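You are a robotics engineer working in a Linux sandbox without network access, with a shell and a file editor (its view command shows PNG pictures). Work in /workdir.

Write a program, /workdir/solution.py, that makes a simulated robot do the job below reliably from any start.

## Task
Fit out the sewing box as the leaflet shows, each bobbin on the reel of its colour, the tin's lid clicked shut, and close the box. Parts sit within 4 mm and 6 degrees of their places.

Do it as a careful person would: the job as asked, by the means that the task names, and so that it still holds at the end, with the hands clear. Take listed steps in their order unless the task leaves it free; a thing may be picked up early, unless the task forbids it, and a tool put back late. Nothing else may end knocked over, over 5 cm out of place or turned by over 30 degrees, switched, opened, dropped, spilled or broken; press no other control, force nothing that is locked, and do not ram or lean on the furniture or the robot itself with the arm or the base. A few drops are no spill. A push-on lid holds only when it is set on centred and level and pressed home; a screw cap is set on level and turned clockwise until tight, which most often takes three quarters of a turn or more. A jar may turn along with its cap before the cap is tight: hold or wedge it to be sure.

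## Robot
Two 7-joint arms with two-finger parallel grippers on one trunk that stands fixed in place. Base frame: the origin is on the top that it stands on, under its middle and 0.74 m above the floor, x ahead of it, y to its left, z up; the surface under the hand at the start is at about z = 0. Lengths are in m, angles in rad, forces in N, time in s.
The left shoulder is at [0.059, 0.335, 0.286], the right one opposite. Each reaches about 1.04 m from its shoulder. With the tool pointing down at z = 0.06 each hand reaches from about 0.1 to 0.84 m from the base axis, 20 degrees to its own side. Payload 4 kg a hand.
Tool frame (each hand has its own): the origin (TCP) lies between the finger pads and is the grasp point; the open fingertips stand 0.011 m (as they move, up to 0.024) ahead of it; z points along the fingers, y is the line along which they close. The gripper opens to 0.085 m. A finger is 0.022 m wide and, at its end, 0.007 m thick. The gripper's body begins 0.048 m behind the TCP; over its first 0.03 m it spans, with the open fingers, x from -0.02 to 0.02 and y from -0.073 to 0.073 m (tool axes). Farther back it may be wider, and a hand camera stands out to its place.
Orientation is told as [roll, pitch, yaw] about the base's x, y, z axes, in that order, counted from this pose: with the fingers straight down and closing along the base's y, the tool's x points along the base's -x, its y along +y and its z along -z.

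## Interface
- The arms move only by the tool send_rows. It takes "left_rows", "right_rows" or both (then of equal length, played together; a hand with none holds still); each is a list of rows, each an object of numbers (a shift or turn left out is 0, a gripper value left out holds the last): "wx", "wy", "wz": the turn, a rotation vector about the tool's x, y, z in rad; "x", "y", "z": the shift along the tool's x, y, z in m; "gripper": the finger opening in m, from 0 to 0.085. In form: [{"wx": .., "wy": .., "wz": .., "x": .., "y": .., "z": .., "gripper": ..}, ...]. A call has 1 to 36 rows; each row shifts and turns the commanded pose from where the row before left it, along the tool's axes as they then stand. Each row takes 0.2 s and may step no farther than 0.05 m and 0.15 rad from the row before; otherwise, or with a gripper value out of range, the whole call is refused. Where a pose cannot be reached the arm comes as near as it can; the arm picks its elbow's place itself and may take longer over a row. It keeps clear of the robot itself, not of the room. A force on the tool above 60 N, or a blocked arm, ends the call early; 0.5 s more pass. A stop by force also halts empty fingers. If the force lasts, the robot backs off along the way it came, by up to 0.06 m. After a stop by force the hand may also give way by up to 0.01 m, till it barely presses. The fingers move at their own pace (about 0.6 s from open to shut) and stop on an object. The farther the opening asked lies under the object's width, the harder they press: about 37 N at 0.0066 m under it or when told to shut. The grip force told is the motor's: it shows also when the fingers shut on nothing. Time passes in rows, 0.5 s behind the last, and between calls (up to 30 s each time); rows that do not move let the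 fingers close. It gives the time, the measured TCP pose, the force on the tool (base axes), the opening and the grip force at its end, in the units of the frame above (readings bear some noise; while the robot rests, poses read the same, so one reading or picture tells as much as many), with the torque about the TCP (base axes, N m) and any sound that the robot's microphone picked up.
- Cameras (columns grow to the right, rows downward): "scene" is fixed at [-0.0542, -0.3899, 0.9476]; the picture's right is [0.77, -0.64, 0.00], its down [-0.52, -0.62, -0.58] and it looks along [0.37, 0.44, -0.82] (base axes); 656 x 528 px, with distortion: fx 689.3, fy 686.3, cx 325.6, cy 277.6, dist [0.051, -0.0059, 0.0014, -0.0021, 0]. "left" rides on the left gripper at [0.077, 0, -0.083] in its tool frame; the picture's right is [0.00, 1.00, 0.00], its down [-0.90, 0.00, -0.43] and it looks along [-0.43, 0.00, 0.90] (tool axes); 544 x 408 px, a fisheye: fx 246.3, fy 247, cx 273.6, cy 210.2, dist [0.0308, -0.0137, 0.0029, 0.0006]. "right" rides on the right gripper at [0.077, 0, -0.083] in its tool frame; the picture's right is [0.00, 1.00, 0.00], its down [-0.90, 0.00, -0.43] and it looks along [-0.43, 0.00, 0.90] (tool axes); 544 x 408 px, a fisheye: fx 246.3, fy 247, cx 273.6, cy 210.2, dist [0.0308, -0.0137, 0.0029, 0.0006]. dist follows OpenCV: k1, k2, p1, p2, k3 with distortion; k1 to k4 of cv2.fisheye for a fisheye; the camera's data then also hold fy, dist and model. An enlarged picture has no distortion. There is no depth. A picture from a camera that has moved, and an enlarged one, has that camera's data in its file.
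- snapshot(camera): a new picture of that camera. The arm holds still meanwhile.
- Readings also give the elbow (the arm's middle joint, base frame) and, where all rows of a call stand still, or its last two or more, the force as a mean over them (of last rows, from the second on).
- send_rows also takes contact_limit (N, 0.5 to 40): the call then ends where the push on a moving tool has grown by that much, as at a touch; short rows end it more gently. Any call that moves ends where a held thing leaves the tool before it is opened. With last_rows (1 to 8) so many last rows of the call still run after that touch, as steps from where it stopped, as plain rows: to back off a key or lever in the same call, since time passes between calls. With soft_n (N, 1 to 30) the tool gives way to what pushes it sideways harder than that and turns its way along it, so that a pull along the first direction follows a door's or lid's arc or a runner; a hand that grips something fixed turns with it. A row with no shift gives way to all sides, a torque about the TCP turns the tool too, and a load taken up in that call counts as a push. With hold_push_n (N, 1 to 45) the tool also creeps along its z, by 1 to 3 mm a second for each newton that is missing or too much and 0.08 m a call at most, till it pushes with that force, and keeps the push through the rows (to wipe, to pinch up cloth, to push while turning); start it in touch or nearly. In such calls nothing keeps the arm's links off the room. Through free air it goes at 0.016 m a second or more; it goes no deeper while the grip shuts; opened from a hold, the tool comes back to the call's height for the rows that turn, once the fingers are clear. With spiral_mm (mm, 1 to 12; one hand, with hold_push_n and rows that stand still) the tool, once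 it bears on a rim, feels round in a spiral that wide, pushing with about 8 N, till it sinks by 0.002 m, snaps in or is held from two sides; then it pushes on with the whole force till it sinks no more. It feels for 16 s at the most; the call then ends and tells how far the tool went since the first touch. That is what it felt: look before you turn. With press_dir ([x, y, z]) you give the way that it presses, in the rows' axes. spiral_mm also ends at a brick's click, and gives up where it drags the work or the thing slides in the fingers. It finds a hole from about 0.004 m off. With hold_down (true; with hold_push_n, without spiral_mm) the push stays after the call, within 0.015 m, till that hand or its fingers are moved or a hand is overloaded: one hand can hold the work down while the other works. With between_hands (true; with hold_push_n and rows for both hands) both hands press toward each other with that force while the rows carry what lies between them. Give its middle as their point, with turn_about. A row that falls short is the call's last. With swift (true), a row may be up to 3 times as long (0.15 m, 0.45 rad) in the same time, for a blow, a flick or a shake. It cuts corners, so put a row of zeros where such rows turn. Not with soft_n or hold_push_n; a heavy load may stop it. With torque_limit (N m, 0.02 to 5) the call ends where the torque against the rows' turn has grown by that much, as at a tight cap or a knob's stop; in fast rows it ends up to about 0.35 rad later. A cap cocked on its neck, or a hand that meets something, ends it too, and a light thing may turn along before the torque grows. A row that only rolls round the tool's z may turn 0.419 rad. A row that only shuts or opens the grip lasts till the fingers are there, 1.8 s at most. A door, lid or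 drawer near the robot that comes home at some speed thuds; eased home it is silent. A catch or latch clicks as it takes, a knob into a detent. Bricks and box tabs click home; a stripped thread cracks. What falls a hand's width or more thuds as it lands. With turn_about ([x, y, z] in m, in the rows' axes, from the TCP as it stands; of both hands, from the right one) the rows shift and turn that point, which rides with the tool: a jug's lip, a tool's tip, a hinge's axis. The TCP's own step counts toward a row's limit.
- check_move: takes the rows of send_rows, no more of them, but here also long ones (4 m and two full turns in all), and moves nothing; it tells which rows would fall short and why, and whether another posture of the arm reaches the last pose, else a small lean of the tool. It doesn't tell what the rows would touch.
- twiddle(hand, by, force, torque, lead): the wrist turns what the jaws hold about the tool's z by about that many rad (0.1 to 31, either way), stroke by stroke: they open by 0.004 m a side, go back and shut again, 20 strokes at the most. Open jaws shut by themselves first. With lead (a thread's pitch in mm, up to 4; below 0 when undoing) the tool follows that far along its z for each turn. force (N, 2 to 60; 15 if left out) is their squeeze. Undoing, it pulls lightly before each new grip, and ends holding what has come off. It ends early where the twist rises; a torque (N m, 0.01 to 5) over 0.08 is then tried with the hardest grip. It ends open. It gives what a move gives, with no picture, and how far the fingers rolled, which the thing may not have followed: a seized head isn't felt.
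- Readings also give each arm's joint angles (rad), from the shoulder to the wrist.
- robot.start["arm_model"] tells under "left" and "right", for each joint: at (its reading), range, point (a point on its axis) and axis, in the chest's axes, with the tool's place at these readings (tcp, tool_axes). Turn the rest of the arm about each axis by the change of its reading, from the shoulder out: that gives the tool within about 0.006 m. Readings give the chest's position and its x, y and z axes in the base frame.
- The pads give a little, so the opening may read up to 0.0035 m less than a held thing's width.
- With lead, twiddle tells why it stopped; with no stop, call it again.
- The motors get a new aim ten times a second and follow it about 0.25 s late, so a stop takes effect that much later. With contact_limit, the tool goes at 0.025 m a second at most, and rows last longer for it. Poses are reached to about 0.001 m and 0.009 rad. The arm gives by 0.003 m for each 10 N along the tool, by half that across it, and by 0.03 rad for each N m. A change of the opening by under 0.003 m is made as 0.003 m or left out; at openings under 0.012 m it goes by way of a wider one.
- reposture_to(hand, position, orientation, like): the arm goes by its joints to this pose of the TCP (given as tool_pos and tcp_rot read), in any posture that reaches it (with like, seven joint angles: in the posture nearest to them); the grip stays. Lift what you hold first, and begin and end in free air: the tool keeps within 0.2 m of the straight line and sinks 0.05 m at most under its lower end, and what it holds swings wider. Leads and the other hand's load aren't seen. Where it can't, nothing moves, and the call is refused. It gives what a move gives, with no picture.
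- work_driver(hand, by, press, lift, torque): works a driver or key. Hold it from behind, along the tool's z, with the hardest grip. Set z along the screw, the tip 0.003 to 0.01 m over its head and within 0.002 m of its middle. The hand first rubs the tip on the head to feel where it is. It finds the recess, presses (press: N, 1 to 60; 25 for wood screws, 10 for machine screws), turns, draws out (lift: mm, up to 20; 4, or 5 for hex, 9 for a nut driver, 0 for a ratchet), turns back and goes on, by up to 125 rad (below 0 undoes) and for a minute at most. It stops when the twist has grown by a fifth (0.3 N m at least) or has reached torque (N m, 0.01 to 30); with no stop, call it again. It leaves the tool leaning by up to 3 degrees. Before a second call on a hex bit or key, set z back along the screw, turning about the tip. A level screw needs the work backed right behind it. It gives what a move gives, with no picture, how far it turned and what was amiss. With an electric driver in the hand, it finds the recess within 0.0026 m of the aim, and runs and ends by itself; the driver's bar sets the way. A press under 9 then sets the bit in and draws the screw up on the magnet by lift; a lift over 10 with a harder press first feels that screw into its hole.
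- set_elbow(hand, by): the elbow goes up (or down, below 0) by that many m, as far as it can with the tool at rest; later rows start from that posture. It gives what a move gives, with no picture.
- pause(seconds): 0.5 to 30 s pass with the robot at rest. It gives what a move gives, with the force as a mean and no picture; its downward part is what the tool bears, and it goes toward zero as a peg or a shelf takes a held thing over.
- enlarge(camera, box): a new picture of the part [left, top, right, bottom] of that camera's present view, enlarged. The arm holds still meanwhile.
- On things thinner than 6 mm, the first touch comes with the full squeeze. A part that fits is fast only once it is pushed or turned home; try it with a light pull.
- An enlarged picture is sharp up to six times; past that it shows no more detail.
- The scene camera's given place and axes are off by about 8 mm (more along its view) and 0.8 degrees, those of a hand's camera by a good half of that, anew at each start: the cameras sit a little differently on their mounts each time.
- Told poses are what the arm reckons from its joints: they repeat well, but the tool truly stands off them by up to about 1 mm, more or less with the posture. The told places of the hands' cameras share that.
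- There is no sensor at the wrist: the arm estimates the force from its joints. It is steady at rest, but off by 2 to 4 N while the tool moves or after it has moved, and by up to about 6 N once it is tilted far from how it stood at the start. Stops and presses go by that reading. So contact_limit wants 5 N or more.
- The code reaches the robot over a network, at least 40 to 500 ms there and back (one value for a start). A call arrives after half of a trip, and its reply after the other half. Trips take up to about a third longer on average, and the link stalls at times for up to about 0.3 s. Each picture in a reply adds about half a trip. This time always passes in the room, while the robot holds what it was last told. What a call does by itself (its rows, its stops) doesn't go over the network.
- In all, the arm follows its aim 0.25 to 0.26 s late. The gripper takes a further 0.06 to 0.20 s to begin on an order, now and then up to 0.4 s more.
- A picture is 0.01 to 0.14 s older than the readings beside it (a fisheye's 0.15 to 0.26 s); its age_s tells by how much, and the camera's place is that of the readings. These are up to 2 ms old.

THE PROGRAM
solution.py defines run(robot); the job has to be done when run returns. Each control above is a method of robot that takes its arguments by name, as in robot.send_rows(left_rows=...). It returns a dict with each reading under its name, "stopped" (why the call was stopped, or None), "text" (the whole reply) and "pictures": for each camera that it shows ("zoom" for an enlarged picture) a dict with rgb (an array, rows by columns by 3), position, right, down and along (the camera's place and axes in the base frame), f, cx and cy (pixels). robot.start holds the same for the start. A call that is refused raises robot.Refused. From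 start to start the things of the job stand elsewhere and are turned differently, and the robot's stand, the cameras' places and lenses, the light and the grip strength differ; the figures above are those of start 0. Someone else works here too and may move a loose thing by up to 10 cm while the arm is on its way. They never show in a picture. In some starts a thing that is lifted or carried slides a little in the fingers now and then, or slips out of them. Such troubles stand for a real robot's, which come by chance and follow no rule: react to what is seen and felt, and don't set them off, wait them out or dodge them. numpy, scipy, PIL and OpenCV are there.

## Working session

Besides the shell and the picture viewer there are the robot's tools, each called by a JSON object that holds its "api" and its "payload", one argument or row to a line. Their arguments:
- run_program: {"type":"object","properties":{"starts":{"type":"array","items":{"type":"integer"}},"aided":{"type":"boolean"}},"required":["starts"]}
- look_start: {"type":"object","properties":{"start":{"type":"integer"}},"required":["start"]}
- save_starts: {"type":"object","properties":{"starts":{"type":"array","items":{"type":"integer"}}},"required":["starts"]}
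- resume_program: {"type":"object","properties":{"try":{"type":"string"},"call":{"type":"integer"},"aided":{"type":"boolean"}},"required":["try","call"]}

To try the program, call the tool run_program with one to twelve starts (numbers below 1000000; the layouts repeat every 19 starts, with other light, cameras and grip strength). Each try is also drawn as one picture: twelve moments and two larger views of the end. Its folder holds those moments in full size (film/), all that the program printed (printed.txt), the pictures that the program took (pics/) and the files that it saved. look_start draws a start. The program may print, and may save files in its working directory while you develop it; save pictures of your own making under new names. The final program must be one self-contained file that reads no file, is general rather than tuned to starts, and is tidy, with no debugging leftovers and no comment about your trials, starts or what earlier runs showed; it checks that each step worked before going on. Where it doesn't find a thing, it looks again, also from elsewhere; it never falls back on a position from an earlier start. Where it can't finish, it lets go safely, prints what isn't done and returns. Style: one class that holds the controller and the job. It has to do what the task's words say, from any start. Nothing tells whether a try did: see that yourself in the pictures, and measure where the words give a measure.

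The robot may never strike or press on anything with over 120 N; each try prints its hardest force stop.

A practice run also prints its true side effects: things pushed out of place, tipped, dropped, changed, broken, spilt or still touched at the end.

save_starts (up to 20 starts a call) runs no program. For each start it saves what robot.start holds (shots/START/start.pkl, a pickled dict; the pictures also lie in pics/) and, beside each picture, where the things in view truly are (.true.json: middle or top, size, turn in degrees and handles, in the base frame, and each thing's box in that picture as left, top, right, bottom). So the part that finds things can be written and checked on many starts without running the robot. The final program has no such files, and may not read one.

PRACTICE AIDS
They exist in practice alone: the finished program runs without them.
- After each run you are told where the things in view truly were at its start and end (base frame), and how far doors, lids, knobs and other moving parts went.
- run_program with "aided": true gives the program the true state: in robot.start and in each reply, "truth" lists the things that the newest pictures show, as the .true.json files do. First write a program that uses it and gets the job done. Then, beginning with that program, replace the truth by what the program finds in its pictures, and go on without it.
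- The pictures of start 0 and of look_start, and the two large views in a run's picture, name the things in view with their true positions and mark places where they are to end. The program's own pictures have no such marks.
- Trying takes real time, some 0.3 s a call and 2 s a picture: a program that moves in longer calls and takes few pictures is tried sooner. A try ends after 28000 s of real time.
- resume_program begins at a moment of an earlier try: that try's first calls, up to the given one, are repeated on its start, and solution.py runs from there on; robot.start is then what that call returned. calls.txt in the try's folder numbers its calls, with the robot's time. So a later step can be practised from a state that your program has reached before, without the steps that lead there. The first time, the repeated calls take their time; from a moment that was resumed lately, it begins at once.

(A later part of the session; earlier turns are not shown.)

View /tmp/a.png

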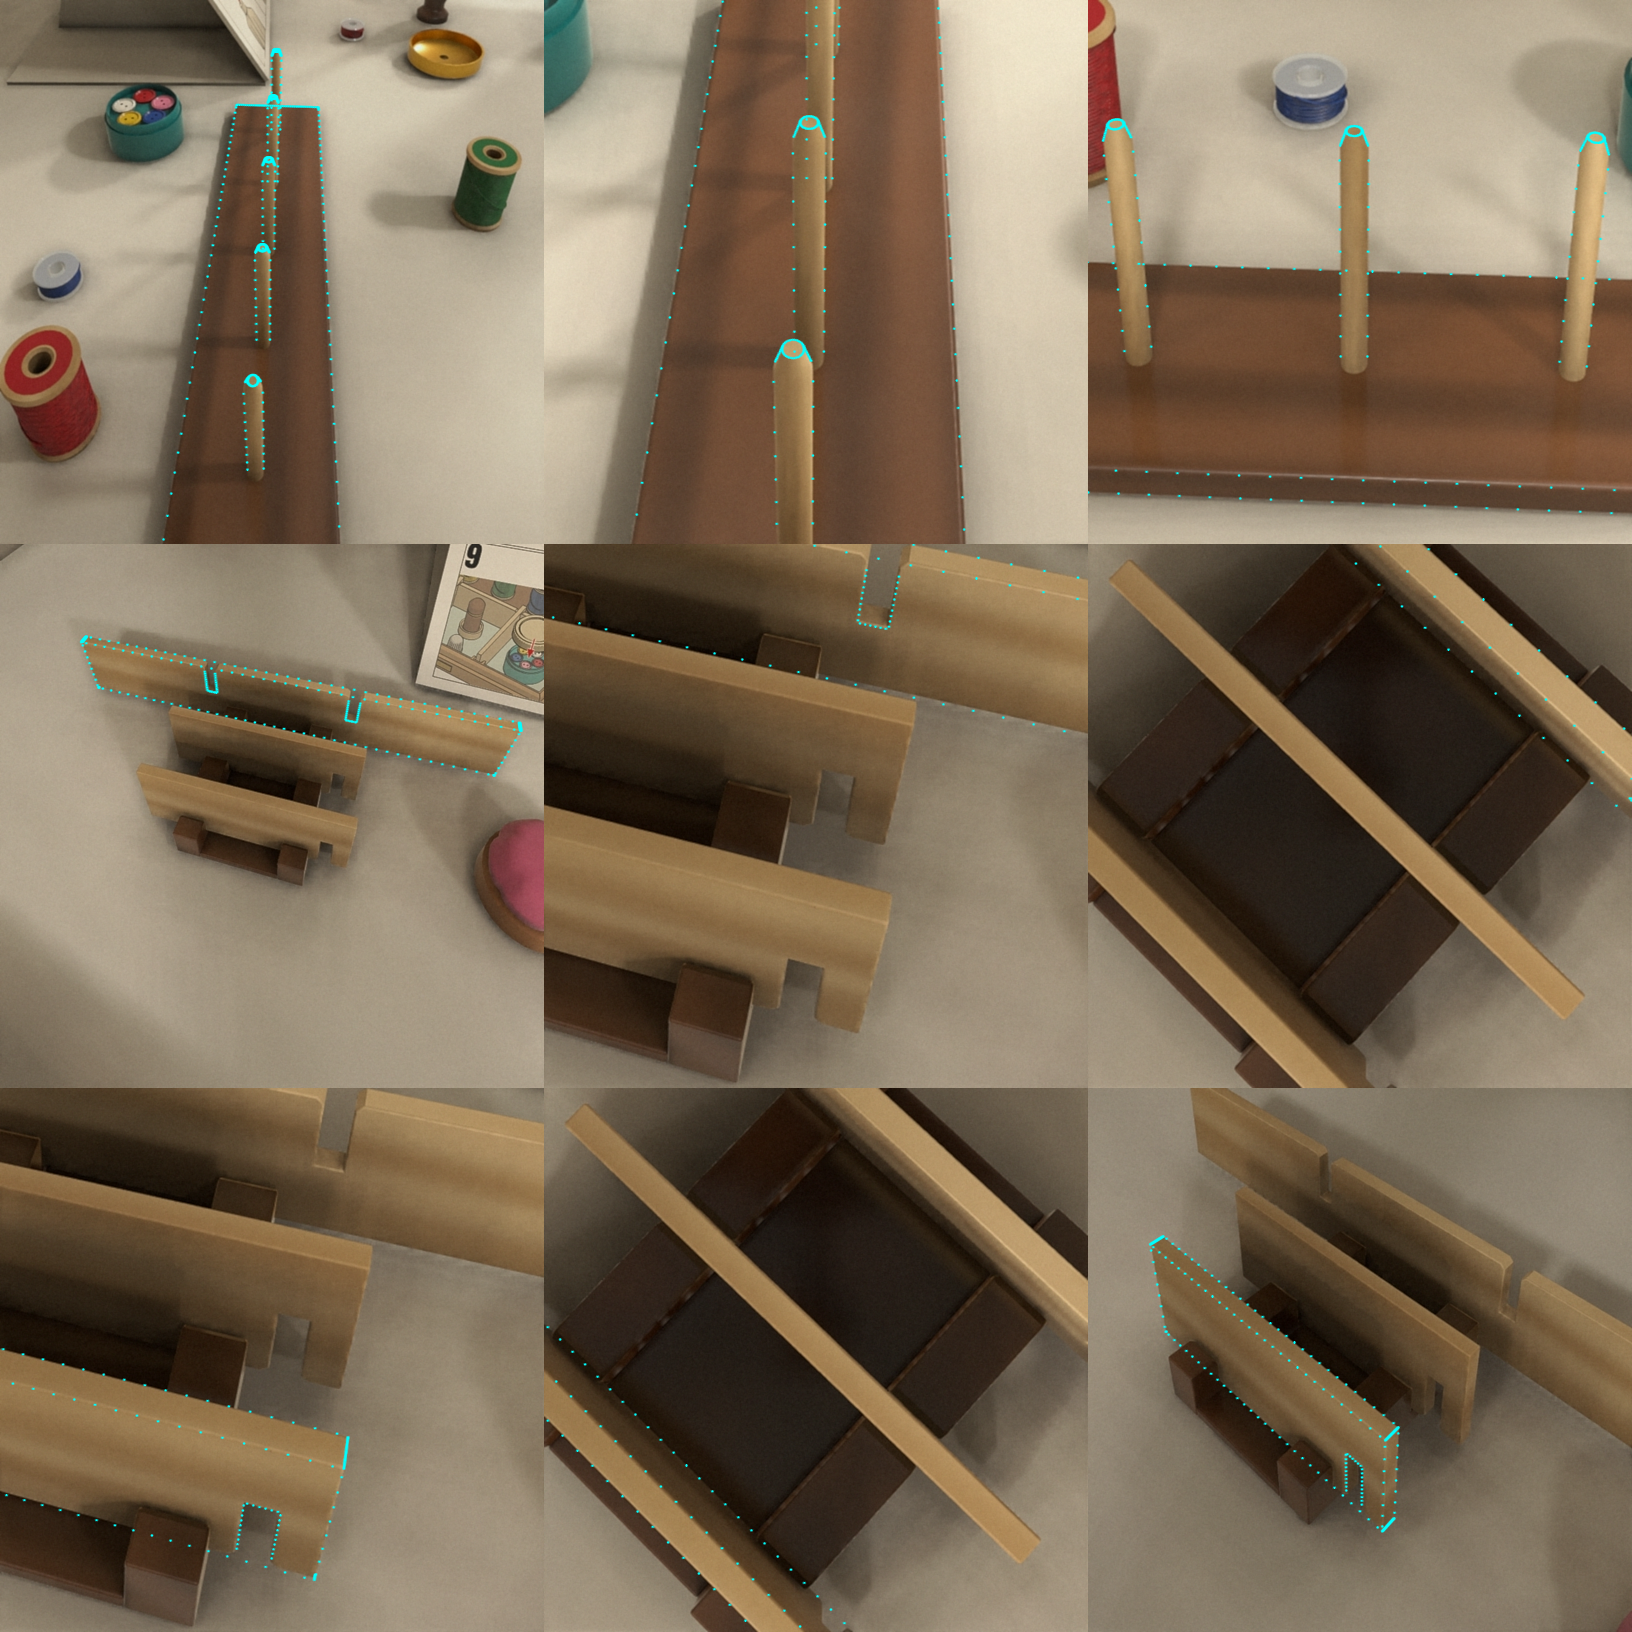

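```bash
cd /workdir; ls; cat dev/base.py; cat dev/meas.py; cat dev/mont.py
```

```text
dev
pics
runs
shots
solution.py
start0
import numpy as np, cv2, pickle
from scipy.spatial.transform import Rotation as Rot
from PIL import Image
R0=np.diag([-1.,1.,-1.])
def rmat(rpy): return Rot.from_euler('xyz',rpy).as_matrix()@R0
class B:
    def __init__(s,robot):
        s.r=robot; s.last=robot.start; s.log=[]; s.cmd={}
    def pose(s,h):
        return np.array(s.last[h+'_tool_pos']), rmat(s.last[h+'_tcp_rot'])
    def rows(s,h,p,R,step=0.04,astep=0.12,grip=None,n=None):
        p0,Ra=s.cmd.get(h) or s.pose(h)
        w=Rot.from_matrix(Ra.T@R).as_rotvec()
        n=n or int(max(1,np.ceil(np.linalg.norm(p-p0)/step),np.ceil(np.linalg.norm(w)/astep)))
        out=[];Rc=Ra
        for i in range(n):
            d=Rc.T@((p-p0)/n)
            row=dict(x=float(d[0]),y=float(d[1]),z=float(d[2]),wx=float(w[0]/n),wy=float(w[1]/n),wz=float(w[2]/n))
            if grip is not None: row['gripper']=grip
            out.append(row); Rc=Rc@Rot.from_rotvec(w/n).as_matrix()
        return out
    def go(s,h,p,rpy=(0,0,0),grip=None,step=0.04,**k):
        rows=s.rows(h,np.array(p,float),rmat(rpy),grip=grip,step=step)
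        s.last=s.r.send_rows(**{h+'_rows':rows+[{'x':0.0}]},**k)
        bad=s.last['stopped'] or 'out of reach' in s.last['text']
        s.cmd[h]=None if bad else (np.array(p,float),rmat(rpy))
        if bad: print(short(s.last),file=open('log.txt','a'))
        s.log.append(('go',h,np.round(p,4),np.round(rpy,3),'->',s.last[h+'_tool_pos'],s.last[h+'_tcp_rot'],s.last[h+'_ft_force'],s.last['stopped'],s.last['time'],list(s.last.get('pictures',{})))); print(*s.log[-1],file=open('log.txt','a'))
        return s.last
    def save(s,name,pic):
        Image.fromarray(pic['rgb']).save(name+'.png')
        pickle.dump(pic,open(name+'.pkl','wb'))
    def snap(s,cam,name):
        r=s.r.snapshot(camera=cam); p=r['pictures'][cam]; p['tool']=s.pose(cam) if cam!='scene' else None; s.save(name,p); return p
    def zoom(s,cam,box,name):
        r=s.r.enlarge(camera=cam,box=[int(b) for b in box]); p=r['pictures']['zoom']; s.save(name,p)
        p['tool']=s.pose(cam) if cam!='scene' else None; s.save(name,p)
        return p
def project(pic,P):
    P=np.atleast_2d(np.array(P,float))-pic['position']
    x,y,z=P@pic['right'],P@pic['down'],P@pic['along']
    fy=pic.get('fy',pic['f'])
    if pic.get('model')=='fisheye':
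        r=np.hypot(x,y)+1e-12; th=np.arctan2(r,z); k=pic['dist']
        d=th*(1+k[0]*th**2+k[1]*th**4+k[2]*th**6+k[3]*th**8)
        a,b=x/r*d,y/r*d
    else:
        a,b=x/z,y/z
        if pic.get('model')=='radial':
            k1,k2,p1,p2,k3=pic['dist']; r2=a*a+b*b; g=1+k1*r2+k2*r2*r2+k3*r2**3
            a,b=a*g+2*p1*a*b+p2*(r2+2*a*a),b*g+p1*(r2+2*b*b)+2*p2*a*b
    return np.stack([pic['f']*a+pic['cx'],fy*b+pic['cy']],1)
def zoomat(b,cam,pic,P,half,name):
    u,v=project(pic,P)[0]
    H,W=pic['rgb'].shape[:2]
    u=min(max(u,half),W-half); v=min(max(v,half),H-half)
    return b.zoom(cam,[u-half,v-half,u+half,v+half],name)

def view(b,h,target,dist,yaw,elev,name,half=None,off=0.3):
    """camera at dist from target; elev: angle of the sight line from the vertical"""
    pitch=0.444-off-elev
    R=rmat((0,pitch,yaw))
    d=np.array([np.sin(elev)*np.cos(yaw),np.sin(elev)*np.sin(yaw),-np.cos(elev)])
    cam=np.array(target)-dist*d
    b.go(h,cam-R@np.array([0.077,0,-0.083]),(0,pitch,yaw))
    p=b.snap(h,name)
    if half: zoomat(b,h,p,target,half,name+'z')
    return p

def short(r): return ' | '.join(l for l in r['text'].split('\n') if not l.startswith(('left_','right_','chest','time')))
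"""dev-only measuring: free-dimension edge fits over saved pictures"""
import numpy as np, cv2, pickle, os
from types import SimpleNamespace as NS
from scipy.spatial.transform import Rotation as Rot
from scipy import ndimage
def frame(p,R=np.eye(3)):
    T=np.eye(4);T[:3,:3]=R;T[:3,3]=p;return T
def small(v): return frame(v[:3],Rot.from_rotvec(v[3:]).as_matrix())
def flat(x,y,yaw,z=0): return frame([x,y,z],Rot.from_euler('z',yaw).as_matrix())
def ap(T,P): return P@T[:3,:3].T+T[:3,3]
inv=np.linalg.inv
def load(path,hand):
    p=pickle.load(open(path+'.pkl','rb'))
    R=np.stack([p['right'],p['down'],p['along']],1); u,_,vt=np.linalg.svd(R)
    return NS(name=os.path.basename(path),hand=hand,rgb=p['rgb'],img=cv2.GaussianBlur(p['rgb'].astype(np.float32)/255,(0,0),0.8),told=frame(p['position'],u@vt),f=p['f'],fy=p.get('fy',p['f']),cx=p['cx'],cy=p['cy'],dist=p.get('dist'),tool=p.get('tool'))
def proj(v,P):
    x,y,z=P[...,0],P[...,1],P[...,2]
    if v.dist is None: s=1/np.maximum(z,1e-4)
    else:
        r=np.hypot(x,y)+1e-12;t=np.arctan2(r,z);k=v.dist;s=t*(1+k[0]*t**2+k[1]*t**4+k[2]*t**6+k[3]*t**8)/r
    return np.stack([v.f*x*s+v.cx,v.fy*y*s+v.cy],-1)
def ray(v,uv,fix=np.eye(4)):
    d=np.array([(uv[0]-v.cx)/v.f,(uv[1]-v.cy)/v.fy,1]);T=v.told@fix
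    return T[:3,3],T[:3,:3]@d/np.linalg.norm(d)
def peaks(v,uv,n,W):
    s=np.arange(-W-2,W+2.01,0.5)
    m=(uv[:,None]+n[:,None]*s[None,:,None]).astype(np.float32)
    t=np.stack([-n[:,1],n[:,0]],1)[:,None].astype(np.float32)
    I=sum(cv2.remap(v.img,m+k*t,None,cv2.INTER_CUBIC,borderMode=cv2.BORDER_REPLICATE) for k in (-2,0,2))/3
    d=np.gradient(I,0.5,axis=1); c=ndimage.gaussian_filter1d(I,8,axis=1)+0.03
    L=np.linalg.norm(c,axis=2); sh=(d*c).sum(2)/L
    g=np.sqrt(sh**2+9*np.maximum((d*d).sum(2)-sh**2,0))/L
    a,b,c=g[:,:-2],g[:,1:-1],g[:,2:]
    pk=(b>a)&(b>=c); off=s[1:-1]+0.5*np.where(pk,0.5*(a-c)/np.minimum(a-2*b+c,-1e-9),0)
    return off,np.where(pk,b*b/(b*b+0.02**2),0)
def align(views,model,x,sig,reach=(6,3,2),verbose=False):
    """model(x,v)->P,T (camera frame),mask"""
    x=np.array(x,float);x0=x.copy();sig=np.array(sig,float)
    for W in reach:
        Js,offs,ws,ids=[],[],[],[]
        for iv,v in enumerate(views):
            P,T,m=model(x,v);uv=proj(v,P);t=proj(v,P+1e-4*T)-uv;ln=np.linalg.norm(t,axis=1);n=np.stack([t[:,1],-t[:,0]],1)/(ln[:,None]+1e-12)
            H,Wd=v.img.shape[:2];m=m&(P[:,2]>0.02)&(uv[:,0]>4)&(uv[:,0]<Wd-5)&(uv[:,1]>4)&(uv[:,1]<H-5)
            if m.sum()==0: continue
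            J=np.zeros((m.sum(),len(x)))
            for i in range(len(x)):
                y=x.copy();y[i]+=sig[i]*1e-3
                J[:,i]=((proj(v,model(y,v)[0][m])-uv[m])*n[m]).sum(1)*1e3
            o,w=peaks(v,uv[m],n[m],W);Js.append(J);offs.append(o);ws.append(w);ids+= [iv]*m.sum()
        J,o,w=map(np.concatenate,(Js,offs,ws));d=np.zeros(len(x));ids=np.array(ids)
        for s in np.geomspace(W*0.7,0.8,12):
            r=o-(J@d)[:,None];k=w*np.exp(-r*r/(2*s*s));den=k.sum(1)+0.1;wt=k.sum(1)/den;tg=(k*o).sum(1)/(k.sum(1)+1e-12)
            A=J.T@(J*wt[:,None])+np.eye(len(x));d=np.linalg.solve(A,J.T@(wt*tg)-(x-x0)/sig)
        x=x+d*sig
    if verbose: print(' '.join(f'{views[i].name}:{wt[ids==i].mean():.2f}/{np.sqrt(np.average((tg-J@d)[ids==i]**2,weights=wt[ids==i]+1e-9)):.2f}' for i in np.unique(ids)))
    return x,np.sqrt(np.diag(inv(A)))*sig
def draw(v,P,m,scale=1):
    im=cv2.resize(v.rgb,None,fx=scale,fy=scale,interpolation=cv2.INTER_CUBIC)
    for u in (proj(v,P[m&(P[:,2]>0.02)])+0.5)*scale-0.5:
        if abs(u).max()<5000: cv2.circle(im,(int(u[0]*16),int(u[1]*16)),10,(0,255,255),-1,cv2.LINE_AA,4)
    return im
def sheet(ims,cols=3,out='/tmp/a.png',rot=True):
    h=max(i.shape[0] for i in ims);w=max(i.shape[1] for i in ims);S=np.zeros((h*((len(ims)+cols-1)//cols),w*cols,3),np.uint8)
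    for k,i in enumerate(ims): S[k//cols*h:k//cols*h+i.shape[0],k%cols*w:k%cols*w+i.shape[1]]=i[::-1,::-1] if rot else i
    cv2.imwrite(out,S[...,::-1])
def seg(a,b,n):
    a,b=np.array(a,float),np.array(b,float);t=(np.arange(n)+0.5)/n
    return a+t[:,None]*(b-a),np.tile((b-a)/np.linalg.norm(b-a),(n,1))
def rect(hx,hy,z,n=40,cx=0,cy=0):
    c=[(cx-hx,cy-hy,z),(cx+hx,cy-hy,z),(cx+hx,cy+hy,z),(cx-hx,cy+hy,z)]
    return cat([seg(c[i],c[(i+1)%4],n) for i in range(4)])
def ring(cx,cy,r,z,n=40):
    a=np.arange(n)*2*np.pi/n
    return np.stack([cx+r*np.cos(a),cy+r*np.sin(a),z+0*a],1),np.stack([-np.sin(a),np.cos(a),0*a],1)
def cat(L): return np.concatenate([l[0] for l in L]),np.concatenate([l[1] for l in L])
def visible(P,eye,inside,far=0.08):
    d=eye-P;d/=np.linalg.norm(d,axis=1)[:,None]
    return ~inside(P[:,None]+d[:,None]*np.linspace(0.0008,far,100)[None,:,None]).any(1)
import sys
from PIL import Image, ImageDraw
def mont(files,out='/tmp/a.png',cols=3,rot=True,size=544):
    rows=(len(files)+cols-1)//cols
    W=Image.new('RGB',(size*cols,size*rows))
    for k,f in enumerate(files):
        im=Image.open(f).convert('RGB')
        if rot: im=im.rotate(180)
        if max(im.size)!=size: im=im.resize((size,im.size[1]*size//im.size[0]))
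        ImageDraw.Draw(im).text((3,3),f.split('/')[-1],fill=(255,255,0))
        W.paste(im,((k%cols)*size,(k//cols)*size))
    W.save(out)
if __name__=='__main__':
    a=sys.argv[1:]; kw={}
    while '=' in a[0]:
        k,v=a.pop(0).split('='); kw[k]=v if k=='out' else int(v)
    mont(a,**kw)
```

View /workdir/start0/pics/000_scene.png

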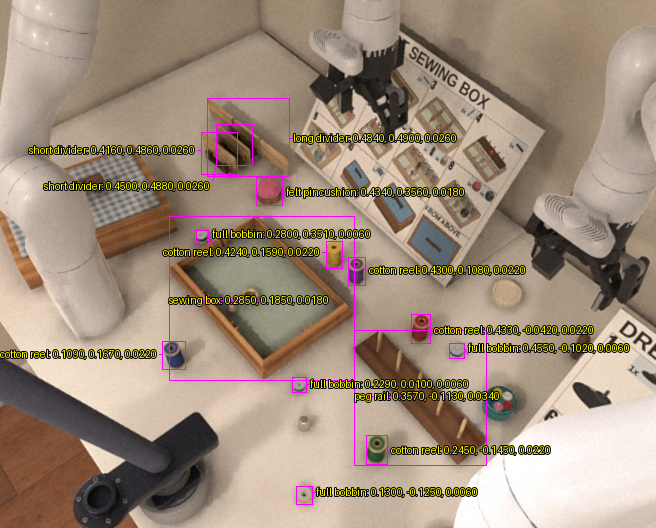

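```bash
cd /workdir; ls runs/003_start0 runs/004_start0 runs/006_start0 | head -220 | tr '\n' ' '; cat dev/m2.py dev/m3.py dev/m4.py dev/m5.py
```

```text
runs/003_start0: calls.txt film film.png l0.pkl l0.png l1.pkl l1.png p00.pkl p00.png p01.pkl p01.png p02.pkl p02.png p03.pkl p03.png p10.pkl p10.png p11.pkl p11.png p12.pkl p12.png p13.pkl p13.png p20.pkl p20.png p21.pkl p21.png p22.pkl p22.png p23.pkl p23.png pics printed.txt solution.py  runs/004_start0: box0.pkl box0.png box0_0.pkl box0_0.png box0_1.pkl box0_1.png box0_2.pkl box0_2.png box0_3.pkl box0_3.png box0_4.pkl box0_4.png box0z.pkl box0z.png box1.pkl box1.png box1_0.pkl box1_0.png box1_1.pkl box1_1.png box1z.pkl box1z.png box2.pkl box2.png box2_0.pkl box2_0.png box2_1.pkl box2_1.png box2z.pkl box2z.png calls.txt div0.pkl div0.png div0_0.pkl div0_0.png div0z.pkl div0z.png div1.pkl div1.png div1z.pkl div1z.png div2.pkl div2.png div2z.pkl div2z.png film film.png lid0.pkl lid0.png lid0z.pkl lid0z.png lid1.pkl lid1.png lid1_0.pkl lid1_0.png lid1z.pkl lid1z.png log.txt pics printed.txt rail0.pkl rail0.png rail0_0.pkl rail0_0.png rail0_1.pkl rail0_1.png rail0_2.pkl rail0_2.png rail0_3.pkl rail0_3.png rail0z.pkl rail0z.png rail1.pkl rail1.png rail1_1.pkl rail1_1.png rail1_2.pkl rail1_2.png rail1z.pkl rail1z.png s0.pkl s0.png solution.py th0.pkl th0.png th0_1.pkl th0_1.png th0z.pkl th0z.png  runs/006_start0: A0.pkl A0.png A0_0.pkl A0_0.png A0_1.pkl A0_1.png A0_2.pkl A0_2.png A0_3.pkl A0_3.png A0_4.pkl A0_4.png A0z.pkl A0z.png A1.pkl A1.png A1_0.pkl A1_0.png A1_1.pkl A1_1.png A1_2.pkl A1_2.png A1z.pkl A1z.png A2.pkl A2.png A2z.pkl A2z.png A3.pkl A3.png A3_0.pkl A3_0.png A3_1.pkl A3_1.png A3z.pkl A3z.png A4.pkl A4.png A4z.pkl A4z.png A5.pkl A5.png A5_0.pkl A5_0.png A5_1.pkl A5_1.png A5z.pkl A5z.png A6.pkl A6.png A6z.pkl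 A6z.png A7.pkl A7.png A7_0.pkl A7_0.png A7_1.pkl A7_1.png A7_2.pkl A7_2.png A7_3.pkl A7_3.png A7z.pkl A7z.png B0.pkl B0.png B0_0.pkl B0_0.png B0_1.pkl B0_1.png B0_2.pkl B0_2.png B0z.pkl B0z.png B1.pkl B1.png B1_0.pkl B1_0.png B1z.pkl B1z.png B2.pkl B2.png B2_0.pkl B2_0.png B2_1.pkl B2_1.png B2_2.pkl B2_2.png B2z.pkl B2z.png B3.pkl B3.png from meas import *
D='../runs/006_start0/'
V=[load(D+n,'right') for n in 'A0z A1z A2z A3z A4z A5z A6z A7z A0_0 A0_1 A0_2 A0_3 A0_4 A1_0 A1_1 A1_2 A3_0 A3_1 A5_0 A5_1 A7_0 A7_1 A7_2 A7_3 B0z B2z B3z'.split()]+[load(D+n,'left') for n in 'C0z C1z C2z C3z E0z'.split()]
G=sorted({v.name[:2] for v in V})
names='h ix iy fz zi wt top w zo rx rr rz px pr pz gx gs gw gd fy rin rinz pr2 pz2'.split()
d0=[.022,.08,.12,.0083,.036,.0022,.036,.0052,.032,-.02,.0135,.02,-.056,.0035,.0232,.008,.0028,.008,.006,.040,.0092,.018,.006,.0017]
def boxmodel(d):
    h,ix,iy,fz,zi,wt,top,w,zo,rx,rr,rz,px,pr,pz,gx,gs,gw,gd,fy,rin,rinz,pr2,pz2=d
    def inside(P):
        ax,ay,z=abs(P[...,0]),abs(P[...,1]),P[...,2];e=np.maximum(ax-ix,ay-iy)
        g=((abs(abs(P[...,0]-gx)-(gs+gw)/2)<(gw-gs)/2-2e-4)&(ay>iy-gd+2e-4)&(ay<iy)|(abs(abs(ay-fy)-(gs+gw)/2)<(gw-gs)/2-2e-4)&(P[...,0]<-ix+gd-2e-4)&(ax<ix))&(z<0.032)
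        r=np.hypot(P[...,0]-rx,P[...,1]);g|=(r<rr-3e-4)&(r>rin+3e-4)&(z<np.interp(r,[rin,rr-.001],[rinz,rz])-3e-4)
        return g|(e>1e-4)&(((ax<.0909)&(ay<.1309)&(z<h-1e-4))|((e<w-1e-4)&(z<np.interp(e,[0,wt,w],[zi,top,zo])-1e-4)))
    L=[rect(.091,.131,h),rect(ix,iy,fz),rect(ix,iy,zi),rect(ix+wt,iy+wt,top),rect(ix+w,iy+w,zo),rect(ix+w,iy+w,h),rect(.091,.131,pz2),ring(rx,0,rr,rz),ring(rx,0,rin,rinz),ring(px,0,pr,pz,20)]
    for s in (-1,1):
        for o in (-gw,-gs,gs,gw):
            L+=[seg((gx+o,s*(iy-gd),.008),(gx+o,s*(iy-gd),.027),8),seg((-ix+gd,s*fy+o,.008),(-ix+gd,s*fy+o,.027),8)]
    return cat(L),inside
nd=len(d0)
def cam(x,v):
    k=16+nd+3*G.index(v.name[:2])
    return inv(frame(x[k:k+3])@v.told@small(x[:6] if v.hand=='right' else x[6:12]))
cache={}
def model(x,v):
    key=x[16:16+nd].tobytes()
    if key not in cache: cache[key]=boxmodel(x[16:16+nd])
    (P,T),ins=cache[key];M=cam(x,v)@flat(*x[12:16])
    if x is not getattr(v,'xk',None) and getattr(v,'xk',None) is not None and np.count_nonzero(x!=v.xk)==1: m=None
    else: m=visible(P,inv(M)[:3,3],ins); v.xk=x
    return ap(M,P),T@M[:3,:3].T,m
x=np.r_[np.load('x2.npy')[:16],d0,np.zeros(3*len(G))];x[2]-=.0015;x[8]-=.0015
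sig=np.r_[[.001]*3,[.003]*3,[.001]*3,[.003]*3,.001,.001,.003,1e-5,[.001]*nd,[1e-5]*3*len(G)]
sig[16+4]=sig[16+6]=1e-6;x,e=align(V,model,x,sig,(5,3))
sig[16+nd:]=1e-4
x,e=align(V,model,x,sig,(4,3,2),True);print(np.round(x[:16]*1000,2));print(dict(zip(names,np.round(x[16:16+nd]*1000,2).tolist())))
print(dict(zip(G,np.round(x[16+nd:].reshape(-1,3)*1000,2).tolist())))
np.save('x3.npy',x)
W=[v for v in V if v.name in 'A0_3 A0_4 A1_1 A7_0 A7_1 A5_0'.split()]
sheet([draw(v,*model(x.copy(),v)[::2]) for v in W])
from meas import *
D='../runs/006_start0/';D4='../runs/004_start0/'
X=np.load('x2.npy');FIX=dict(right=small(X[:6]),left=small(X[6:12]))
def cam(v): return inv(v.told@FIX[v.hand])
def R(ns,d=D): return [load(d+n,'right') for n in ns.split()]
def Lf(ns,d=D): return [load(d+n,'left') for n in ns.split()]
def hit(v,uv,z):
    o,d=ray(v,uv,FIX[v.hand]);return o+d*(z-o[2])/d[2]
def profile(v,c,zs=(-0.003,0.07),rmax=0.03,px=10000):
    """picture resampled on the upright plane through c that faces the camera"""
    e=inv(cam(v))[:3,3];a=np.array([-(c[1]-e[1]),c[0]-e[0],0]);a/=np.linalg.norm(a)
    r,z=np.meshgrid(np.arange(rmax,-rmax,-1/px),np.arange(zs[1],zs[0],-1/px))
    P=np.array([c[0],c[1],0])+r[...,None]*a+z[...,None]*np.array([0,0,1.])
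    return cv2.remap(v.rgb,proj(v,ap(cam(v),P)).astype(np.float32),None,cv2.INTER_CUBIC)
def lathe(prof,rings,eye,n=6):
    L=[ring(0,0,r,z,36) for r,z in rings];rho=np.hypot(*eye[:2]);az=np.arctan2(eye[1],eye[0])
    for (r0,z0),(r1,z1) in zip(prof,prof[1:]):
        if abs(z1-z0)<1e-5: continue
        k=(r1-r0)/(z1-z0);c=(r0+k*(eye[2]-z0))/rho
        for s in (-1,1):
            a=az+s*np.arccos(np.clip(c,-1,1));u=np.array([np.cos(a),np.sin(a)])
            L.append(seg((*(r0*u),z0),(*(r1*u),z1),n))
    return cat(L)
def fitround(V,c,build,d0,reach=(10,6,3),zs=1e-5):
    G=sorted({v.name[:2] for v in V});nd=len(d0)
    def model(x,v):
        k=2+nd+2*G.index(v.name[:2]);M=cam(v)@flat(x[0]+x[k],x[1]+x[k+1],0,x[-1]);eye=inv(M)[:3,3];prof,rings=build(*x[2:2+nd])
        P,T=lathe(prof,rings,eye);pr=np.array(prof)
        ins=lambda Q:(np.hypot(Q[...,0],Q[...,1])<np.interp(Q[...,2],pr[:,1],pr[:,0],0,0)-2e-4)&(Q[...,2]<pr[-1,1]-2e-4)
        return ap(M,P),T@M[:3,:3].T,visible(P,eye,ins)
    x=np.r_[c,np.array(d0)/1000,np.zeros(2*len(G)+1)];sig=np.r_[.002,.002,[.0005]*nd,[1e-4]*2*len(G),.001]
    x,e=align(V,model,x,sig,reach,True);print(np.round(x*1000,2).tolist())
    out=[]
    for v in V:
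        P,T,m=model(x,v);uv=proj(v,P);lo,hi=uv.min(0)-25,uv.max(0)+25;s=400/max(hi-lo);w=NS(**vars(v))
        w.rgb=cv2.warpAffine(v.rgb,np.array([[s,0,-lo[0]*s],[0,s,-lo[1]*s]]),(400,400),flags=cv2.INTER_CUBIC);w.f*=s;w.fy*=s;w.cx=(w.cx-lo[0])*s;w.cy=(w.cy-lo[1])*s
        out.append(draw(w,P,m))
    return out
if __name__=='__main__':
    ims=[]
    print('reel');ims+=fitround(R('B3_1 B2_2')+R('rail0_1 rail1_1',D4),(0.433,-0.042),lambda r,h,f,t,l,o:([(r,0),(r,f),(t,f+1e-6),(t,h-f-1e-6),(r,h-f),(r,h)],[(r,0),(r,h),(r,h-f),(l,h),(o,h)]),(13,44,3,12.3,10.5,5.2))
    print('bobbin');ims+=fitround(R('B1_0 A1_0 A0_0 B0_1'),(0.229,0.010),lambda r,h,f,t,o:([(r,0),(r,f),(t,f+1e-6),(t,h-f-1e-6),(r,h-f),(r,h)],[(r,0),(r,h),(r,h-f),(o,h),(t,f)]),(10.2,11.7,0.8,9.4,3.2))
    for n,v,uv,z in (('tin',R('B3_0')[0],None,0),): pass
    sheet(ims,4)
    for n,uv,z in (('B1z',(544-234,544-236),0.021),('B2_0',(544-278,544-222),0.024),('B4_0',(544-378,544-102),0.011),('B4_1',(544-412,544-330),0.0)): print(n,hit(R(n)[0],uv,z))
from m3 import *
ims=[]
print('reel');fitround(R('B3_1 B2_2')+R('rail0_1 rail1_1',D4),(0.433,-0.041),lambda r,h,f,t,l,o:([(r,0),(r,f),(t,f+1e-6),(t,h-f-1e-6),(r,h-f),(r,h)],[(r,0),(r,h),(r,h-f),(l,h),(o,h),(t,f)]),(13,43,3,12.3,10.5,5.2))
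print('reel');fitround(R('A1_1 B0_2 B0z B3z')+R('rail0z rail1z',D4),(0.245,-0.144),lambda r,h,f,t,l,o:([(r,0),(r,f),(t,f+1e-6),(t,h-f-1e-6),(r,h-f),(r,h)],[(r,0),(r,h),(r,h-f),(l,h),(o,h),(t,f)]),(13,43,3,12.3,10.5,5.2))
print('bobbin');fitround(R('B1_0 A1_0 A0_0 B0_1'),(0.228,0.011),lambda r,h,f,g,t,o:([(r,0),(r,g),(t,g+1e-6),(t,h-f-1e-6),(r,h-f),(r,h)],[(r,0),(r,h),(r,h-f),(o,h),(t,g)]),(10.2,11,0.8,1.0,9.4,3.2))
print('thimble');ims+=fitround(R('B1z B0_0')+R('th0z th0_1',D4),(0.194,-0.0438),lambda a,b,c,d,e,h:([(a,0),(a,.002),(b,.004),(c,.017),(d,.0195),(e,h)],[(a,0),(e,h)]),(9.5,9,8,7.2,5.5,21.4),(6,4,3))
print('tin');ims+=fitround(R('B2_0 B3_0')+R('rail0_2 rail1_2',D4),(0.4335,-0.2040),lambda a,b,c,h,i:([(a,0),(a,b),(c,b+1e-6),(c,h)],[(a,0),(a,b),(c,h),(i,h)]),(24,21.5,22.7,28,22),(14,8,4,3))
print('tinlid');ims+=fitround(R('B4_0 B4z B5z B5_0'),(0.598,-0.077),lambda a,h,c,i:([(a,0),(a,c),(a-.0008,h)],[(a,0),(a-.0008,h),(i,h)]),(25.2,12,11,19.5),(14,8,4,3))
print('needle');ims+=fitround(R('B4_1 B5_1')+R('rail0_3 rail0z',D4),(0.595,-0.2235),lambda a,c,d,e,h,z1,z2:([(a,0),(a,c),(d,c+.004),(e,h)],[(a,0),(a,z1),(a,z2)]),(8.5,51,6.8,2.5,57.5,37,40),(14,8,4,3))
print('cushion');ims+=fitround(Lf('D1_0 D2_0 D0_0 D2z'),(0.434,0.356),lambda a,b,c,d,e,f:([(a,0),(a,b),(c,b+1e-6),(c,.02),(d,.028),(e,.033),(f,.036)],[(a,0),(a,b)]),(24,12,23,20,14,6),(14,8,4,3))
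sheet(ims,4)
from m3 import *
def block(x0,x1,y0,y1,z0,z1,n=20):
    L=[rect((x1-x0)/2,(y1-y0)/2,z,n,(x0+x1)/2,(y0+y1)/2) for z in (z0,z1)]+[seg((x,y,z0),(x,y,z1),8) for x in (x0,x1) for y in (y0,y1)]
    return L,lambda P:(P[...,0]>x0+1e-4)&(P[...,0]<x1-1e-4)&(P[...,1]>y0+1e-4)&(P[...,1]<y1-1e-4)&(P[...,2]>z0-1e-2)&(P[...,2]<z1-1e-4)
def fitrigid(V,pose,build,d0,reach=(10,6,3)):
    G=sorted({v.name[:2] for v in V});nd=len(d0)
    def model(x,v):
        k=4+nd+2*G.index(v.name[:2]);M=cam(v)@flat(x[0]+x[k],x[1]+x[k+1],x[2],x[3]);eye=inv(M)[:3,3];L,ins=build(eye,*x[4:4+nd]);P,T=cat(L)
        return ap(M,P),T@M[:3,:3].T,visible(P,eye,lambda Q:np.any([f(Q) for f in ins],0))
    x=np.r_[pose,-0.0015,np.array(d0)/1000,np.zeros(2*len(G))];sig=np.r_[.002,.002,.01,.0003,[.0007]*nd,[1e-4]*2*len(G)]
    x,e=align(V,model,x,sig,reach,True);print(np.round(x[:4+nd]*1000,2).tolist())
    return [draw(v,*model(x,v)[::2]) for v in V]
def rail(eye,hx,hy,t,p,r,zc,rt,h):
    L,f=block(-hx,hx,-hy,hy,0,t,40)
    for k in range(-2,3):
        o=np.array([0,k*p,0]);P,T=lathe([(r,t),(r,zc),(rt,h)],[(rt,h)],eye-o,10);L.append((P+o,T))
    return L,[f]
ims=fitrigid(R('B2z B3z B2_1')+R('rail0z rail1z rail0_0',D4),(0.3565,-0.112,-0.03),rail,(28,118.5,6,46,2.5,63,1.3,68))
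def longd(eye,hy,n,w,zb):
    L,f=block(-.0025,.0025,-hy,hy,.006,.046,40)
    for s in (-1,1):
        for x in (-.0025,.0025): L+=[seg((x,s*n+o,zb),(x,s*n+o,.043),10) for o in (-w,w)]+[seg((x,s*n-w,zb),(x,s*n+w,zb),6)]
    return L,[f]
ims+=fitrigid(Lf('D1z D2z D2_1 D1_1')+Lf('div1z div2z',D4),(0.484,0.49,0.05),longd,(119.5,40,3,26))[1:4]
def shortd(eye,hy,n,w,zb):
    L,f=block(-.0025,.0025,-hy,hy,.006,.046,30)
    for x in (-.0025,): L+=[seg((x,-n+o,zb),(x,-n+o,.009),10) for o in (-w,w)]+[seg((x,-n-w,zb),(x,-n+w,zb),6)]
    return L,[f]
ims+=fitrigid(Lf('D2_1 D1z D2z D1_1 D0z')+Lf('div1z div2z',D4),(0.416,0.486,0.05),shortd,(49,38.5,3,26))[::3]
sheet(ims[0:1]+ims[2:3]+ims[5:],3)
v=Lf('E0z')[0]
for uv in ((544-246,544-26),(544-384,544-279),(544-172,544-392),(544-68,544-99)):print(hit(v,uv,0.062))
```

```bash
cd /workdir; python3 dev/mont.py cols=4 size=400 rot=0 $(ls runs/003_start0/p[0-9][0-9].png); cat solution.py | tail -60
```

```text
    """camera at dist from target; elev: angle of the sight line from the vertical"""
    pitch=0.444-off-elev
    R=rmat((0,pitch,yaw))
    d=np.array([np.sin(elev)*np.cos(yaw),np.sin(elev)*np.sin(yaw),-np.cos(elev)])
    cam=np.array(target)-dist*d
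    b.go(h,cam-R@np.array([0.077,0,-0.083]),(0,pitch,yaw))
    p=b.snap(h,name)
    if half: zoomat(b,h,p,target,half,name+'z')
    return p

def short(r): return ' | '.join(l for l in r['text'].split('\n') if not l.startswith(('left_','right_','chest','time')))
def run(robot):
    b=B(robot)
    b.go('left',[0.45,0.19,0.33])
    b.go('right',[0.40,-0.25,0.33])
    b.go('left',[0.35,0.55,0.35],(0,0,0.6))
    C=[0.285,0.185,0.02]
    def multi(h,p,pts,name,half=45):
        for i,P in enumerate(pts): zoomat(b,h,p,P,half,f'{name}_{i}')
    corners=[(0.2,0.06,0.02),(0.37,0.06,0.02),(0.2,0.31,0.02),(0.37,0.31,0.02),(0.23,0.185,0.02)]
    p=view(b,'right',C,0.3,0,0.0,'A0',120,off=0.2); multi('right',p,corners,'A0')
    p=view(b,'right',C,0.27,0,0.8,'A1',110); multi('right',p,[corners[0],corners[4],(0.3,0.06,0.02)],'A1')
    p=view(b,'right',C,0.27,-1.0,0.0,'A2',130,off=0.2)
    p=view(b,'right',C,0.3,-1.57,0.5,'A3',120); multi('right',p,[(0.3,0.06,0.02),corners[4]],'A3')
    p=view(b,'right',C,0.27,-2.4,0.0,'A4',130,off=0.2)
    p=view(b,'right',C,0.28,-3.14,0.45,'A5',120); multi('right',p,[corners[4],corners[1]],'A5')
    p=view(b,'right',C,0.28,-4.0,0.3,'A6',130)
    p=view(b,'right',C,0.28,-4.71,0.7,'A7',120); multi('right',p,[(0.3,0.31,0.02),corners[4],corners[0],corners[1]],'A7')
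    # small things
    b.go('right',[0.3,-0.05,0.25],(0,0,-3.6))
    p=view(b,'right',[0.15,-0.02,0.0],0.3,-3.14,0.5,'B0',130); multi('right',p,[(0.185,-0.04,0.01),(0.229,0.01,0.006),(0.245,-0.145,0.02)],'B0')
    p=view(b,'right',[0.185,-0.04,0.01],0.2,-3.14,0.95,'B1',45,off=0.0); multi('right',p,[(0.229,0.01,0.006)],'B1')
    b.go('right',[0.35,-0.05,0.25],(0,0,-2.0))
    p=view(b,'right',[0.357,-0.113,0.03],0.25,-1.57,0.7,'B2',100);multi('right',p,[(0.43,-0.2,0.02),(0.357,-0.113,0.04),(0.433,-0.042,0.02)],'B2')
    p=view(b,'right',[0.357,-0.113,0.03],0.28,-0.3,0.0,'B3',100,off=0.2);multi('right',p,[(0.43,-0.2,0.02),(0.433,-0.042,0.02),(0.56,-0.1,0.01)],'B3')
    p=view(b,'right',[0.56,-0.12,0.01],0.2,0,0.9,'B4',70,off=0.1);multi('right',p,[(0.56,-0.07,0.01),(0.57,-0.18,0.03)],'B4')
    p=view(b,'right',[0.56,-0.12,0.01],0.22,-0.3,0.1,'B5',70,off=0.2);multi('right',p,[(0.56,-0.07,0.01),(0.57,-0.18,0.03)],'B5')
    b.go('right',[0.40,-0.15,0.35])
    b.go('right',[0.30,-0.55,0.38],(0,0,-0.6))
    b.snap('right','R0')
    # left
    b.go('left',[0.40,0.2,0.3],(0,0,0.3))
    p=view(b,'left',C,0.3,0.3,0.0,'C0',120,off=0.2)
    p=view(b,'left',C,0.3,1.57,0.4,'C1',120)
    p=view(b,'left',C,0.3,3.0,0.3,'C2',120)
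    p=view(b,'left',C,0.3,4.2,0.0,'C3',120,off=0.2)
    b.go('left',[0.42,0.3,0.3],(0,0,2.6))
    p=view(b,'left',[0.45,0.488,0.02],0.25,1.57,0.8,'D0',60); multi('left',p,[(0.434,0.356,0.018)],'D0')
    p=view(b,'left',[0.45,0.488,0.02],0.25,0.8,0.0,'D1',110,off=0.2); multi('left',p,[(0.434,0.356,0.018),(0.45,0.488,0.02)],'D1')
    p=view(b,'left',[0.45,0.488,0.02],0.25,0.3,0.55,'D2',110); multi('left',p,[(0.434,0.356,0.018),(0.45,0.46,0.02)],'D2')
    b.go('left',[0.42,0.5,0.33],(0,0,1.5))
    p=view(b,'left',[0.2,0.52,0.05],0.33,2.5,0.1,'E0',130,off=0.2); multi('left',p,[(0.2,0.52,0.08)],'E0',60)
    p=view(b,'left',[0.2,0.52,0.05],0.33,3.3,0.8,'E1',110); multi('left',p,[(0.2,0.52,0.08)],'E1',60)
    p=view(b,'left',[0.2,0.52,0.05],0.33,2.3,0.8,'E2',110); multi('left',p,[(0.2,0.52,0.08)],'E2',60)
    b.go('left',[0.40,0.3,0.3],(0,0,1.5))
    b.go('left',[0.40,0.3,0.3],(0,0,0.3))
    for g in (0.085,0.05,0.026,0.005):
        b.go('left',[0.40,0.3,0.3],(0,0,0.3),grip=g); robot.pause(seconds=1.0); b.snap('left',f'G{g}'); b.zoom('left',[170,200,380,400],f'G{g}z')
        b.snap('scene','s0')
    b.snap('scene','s0')
```

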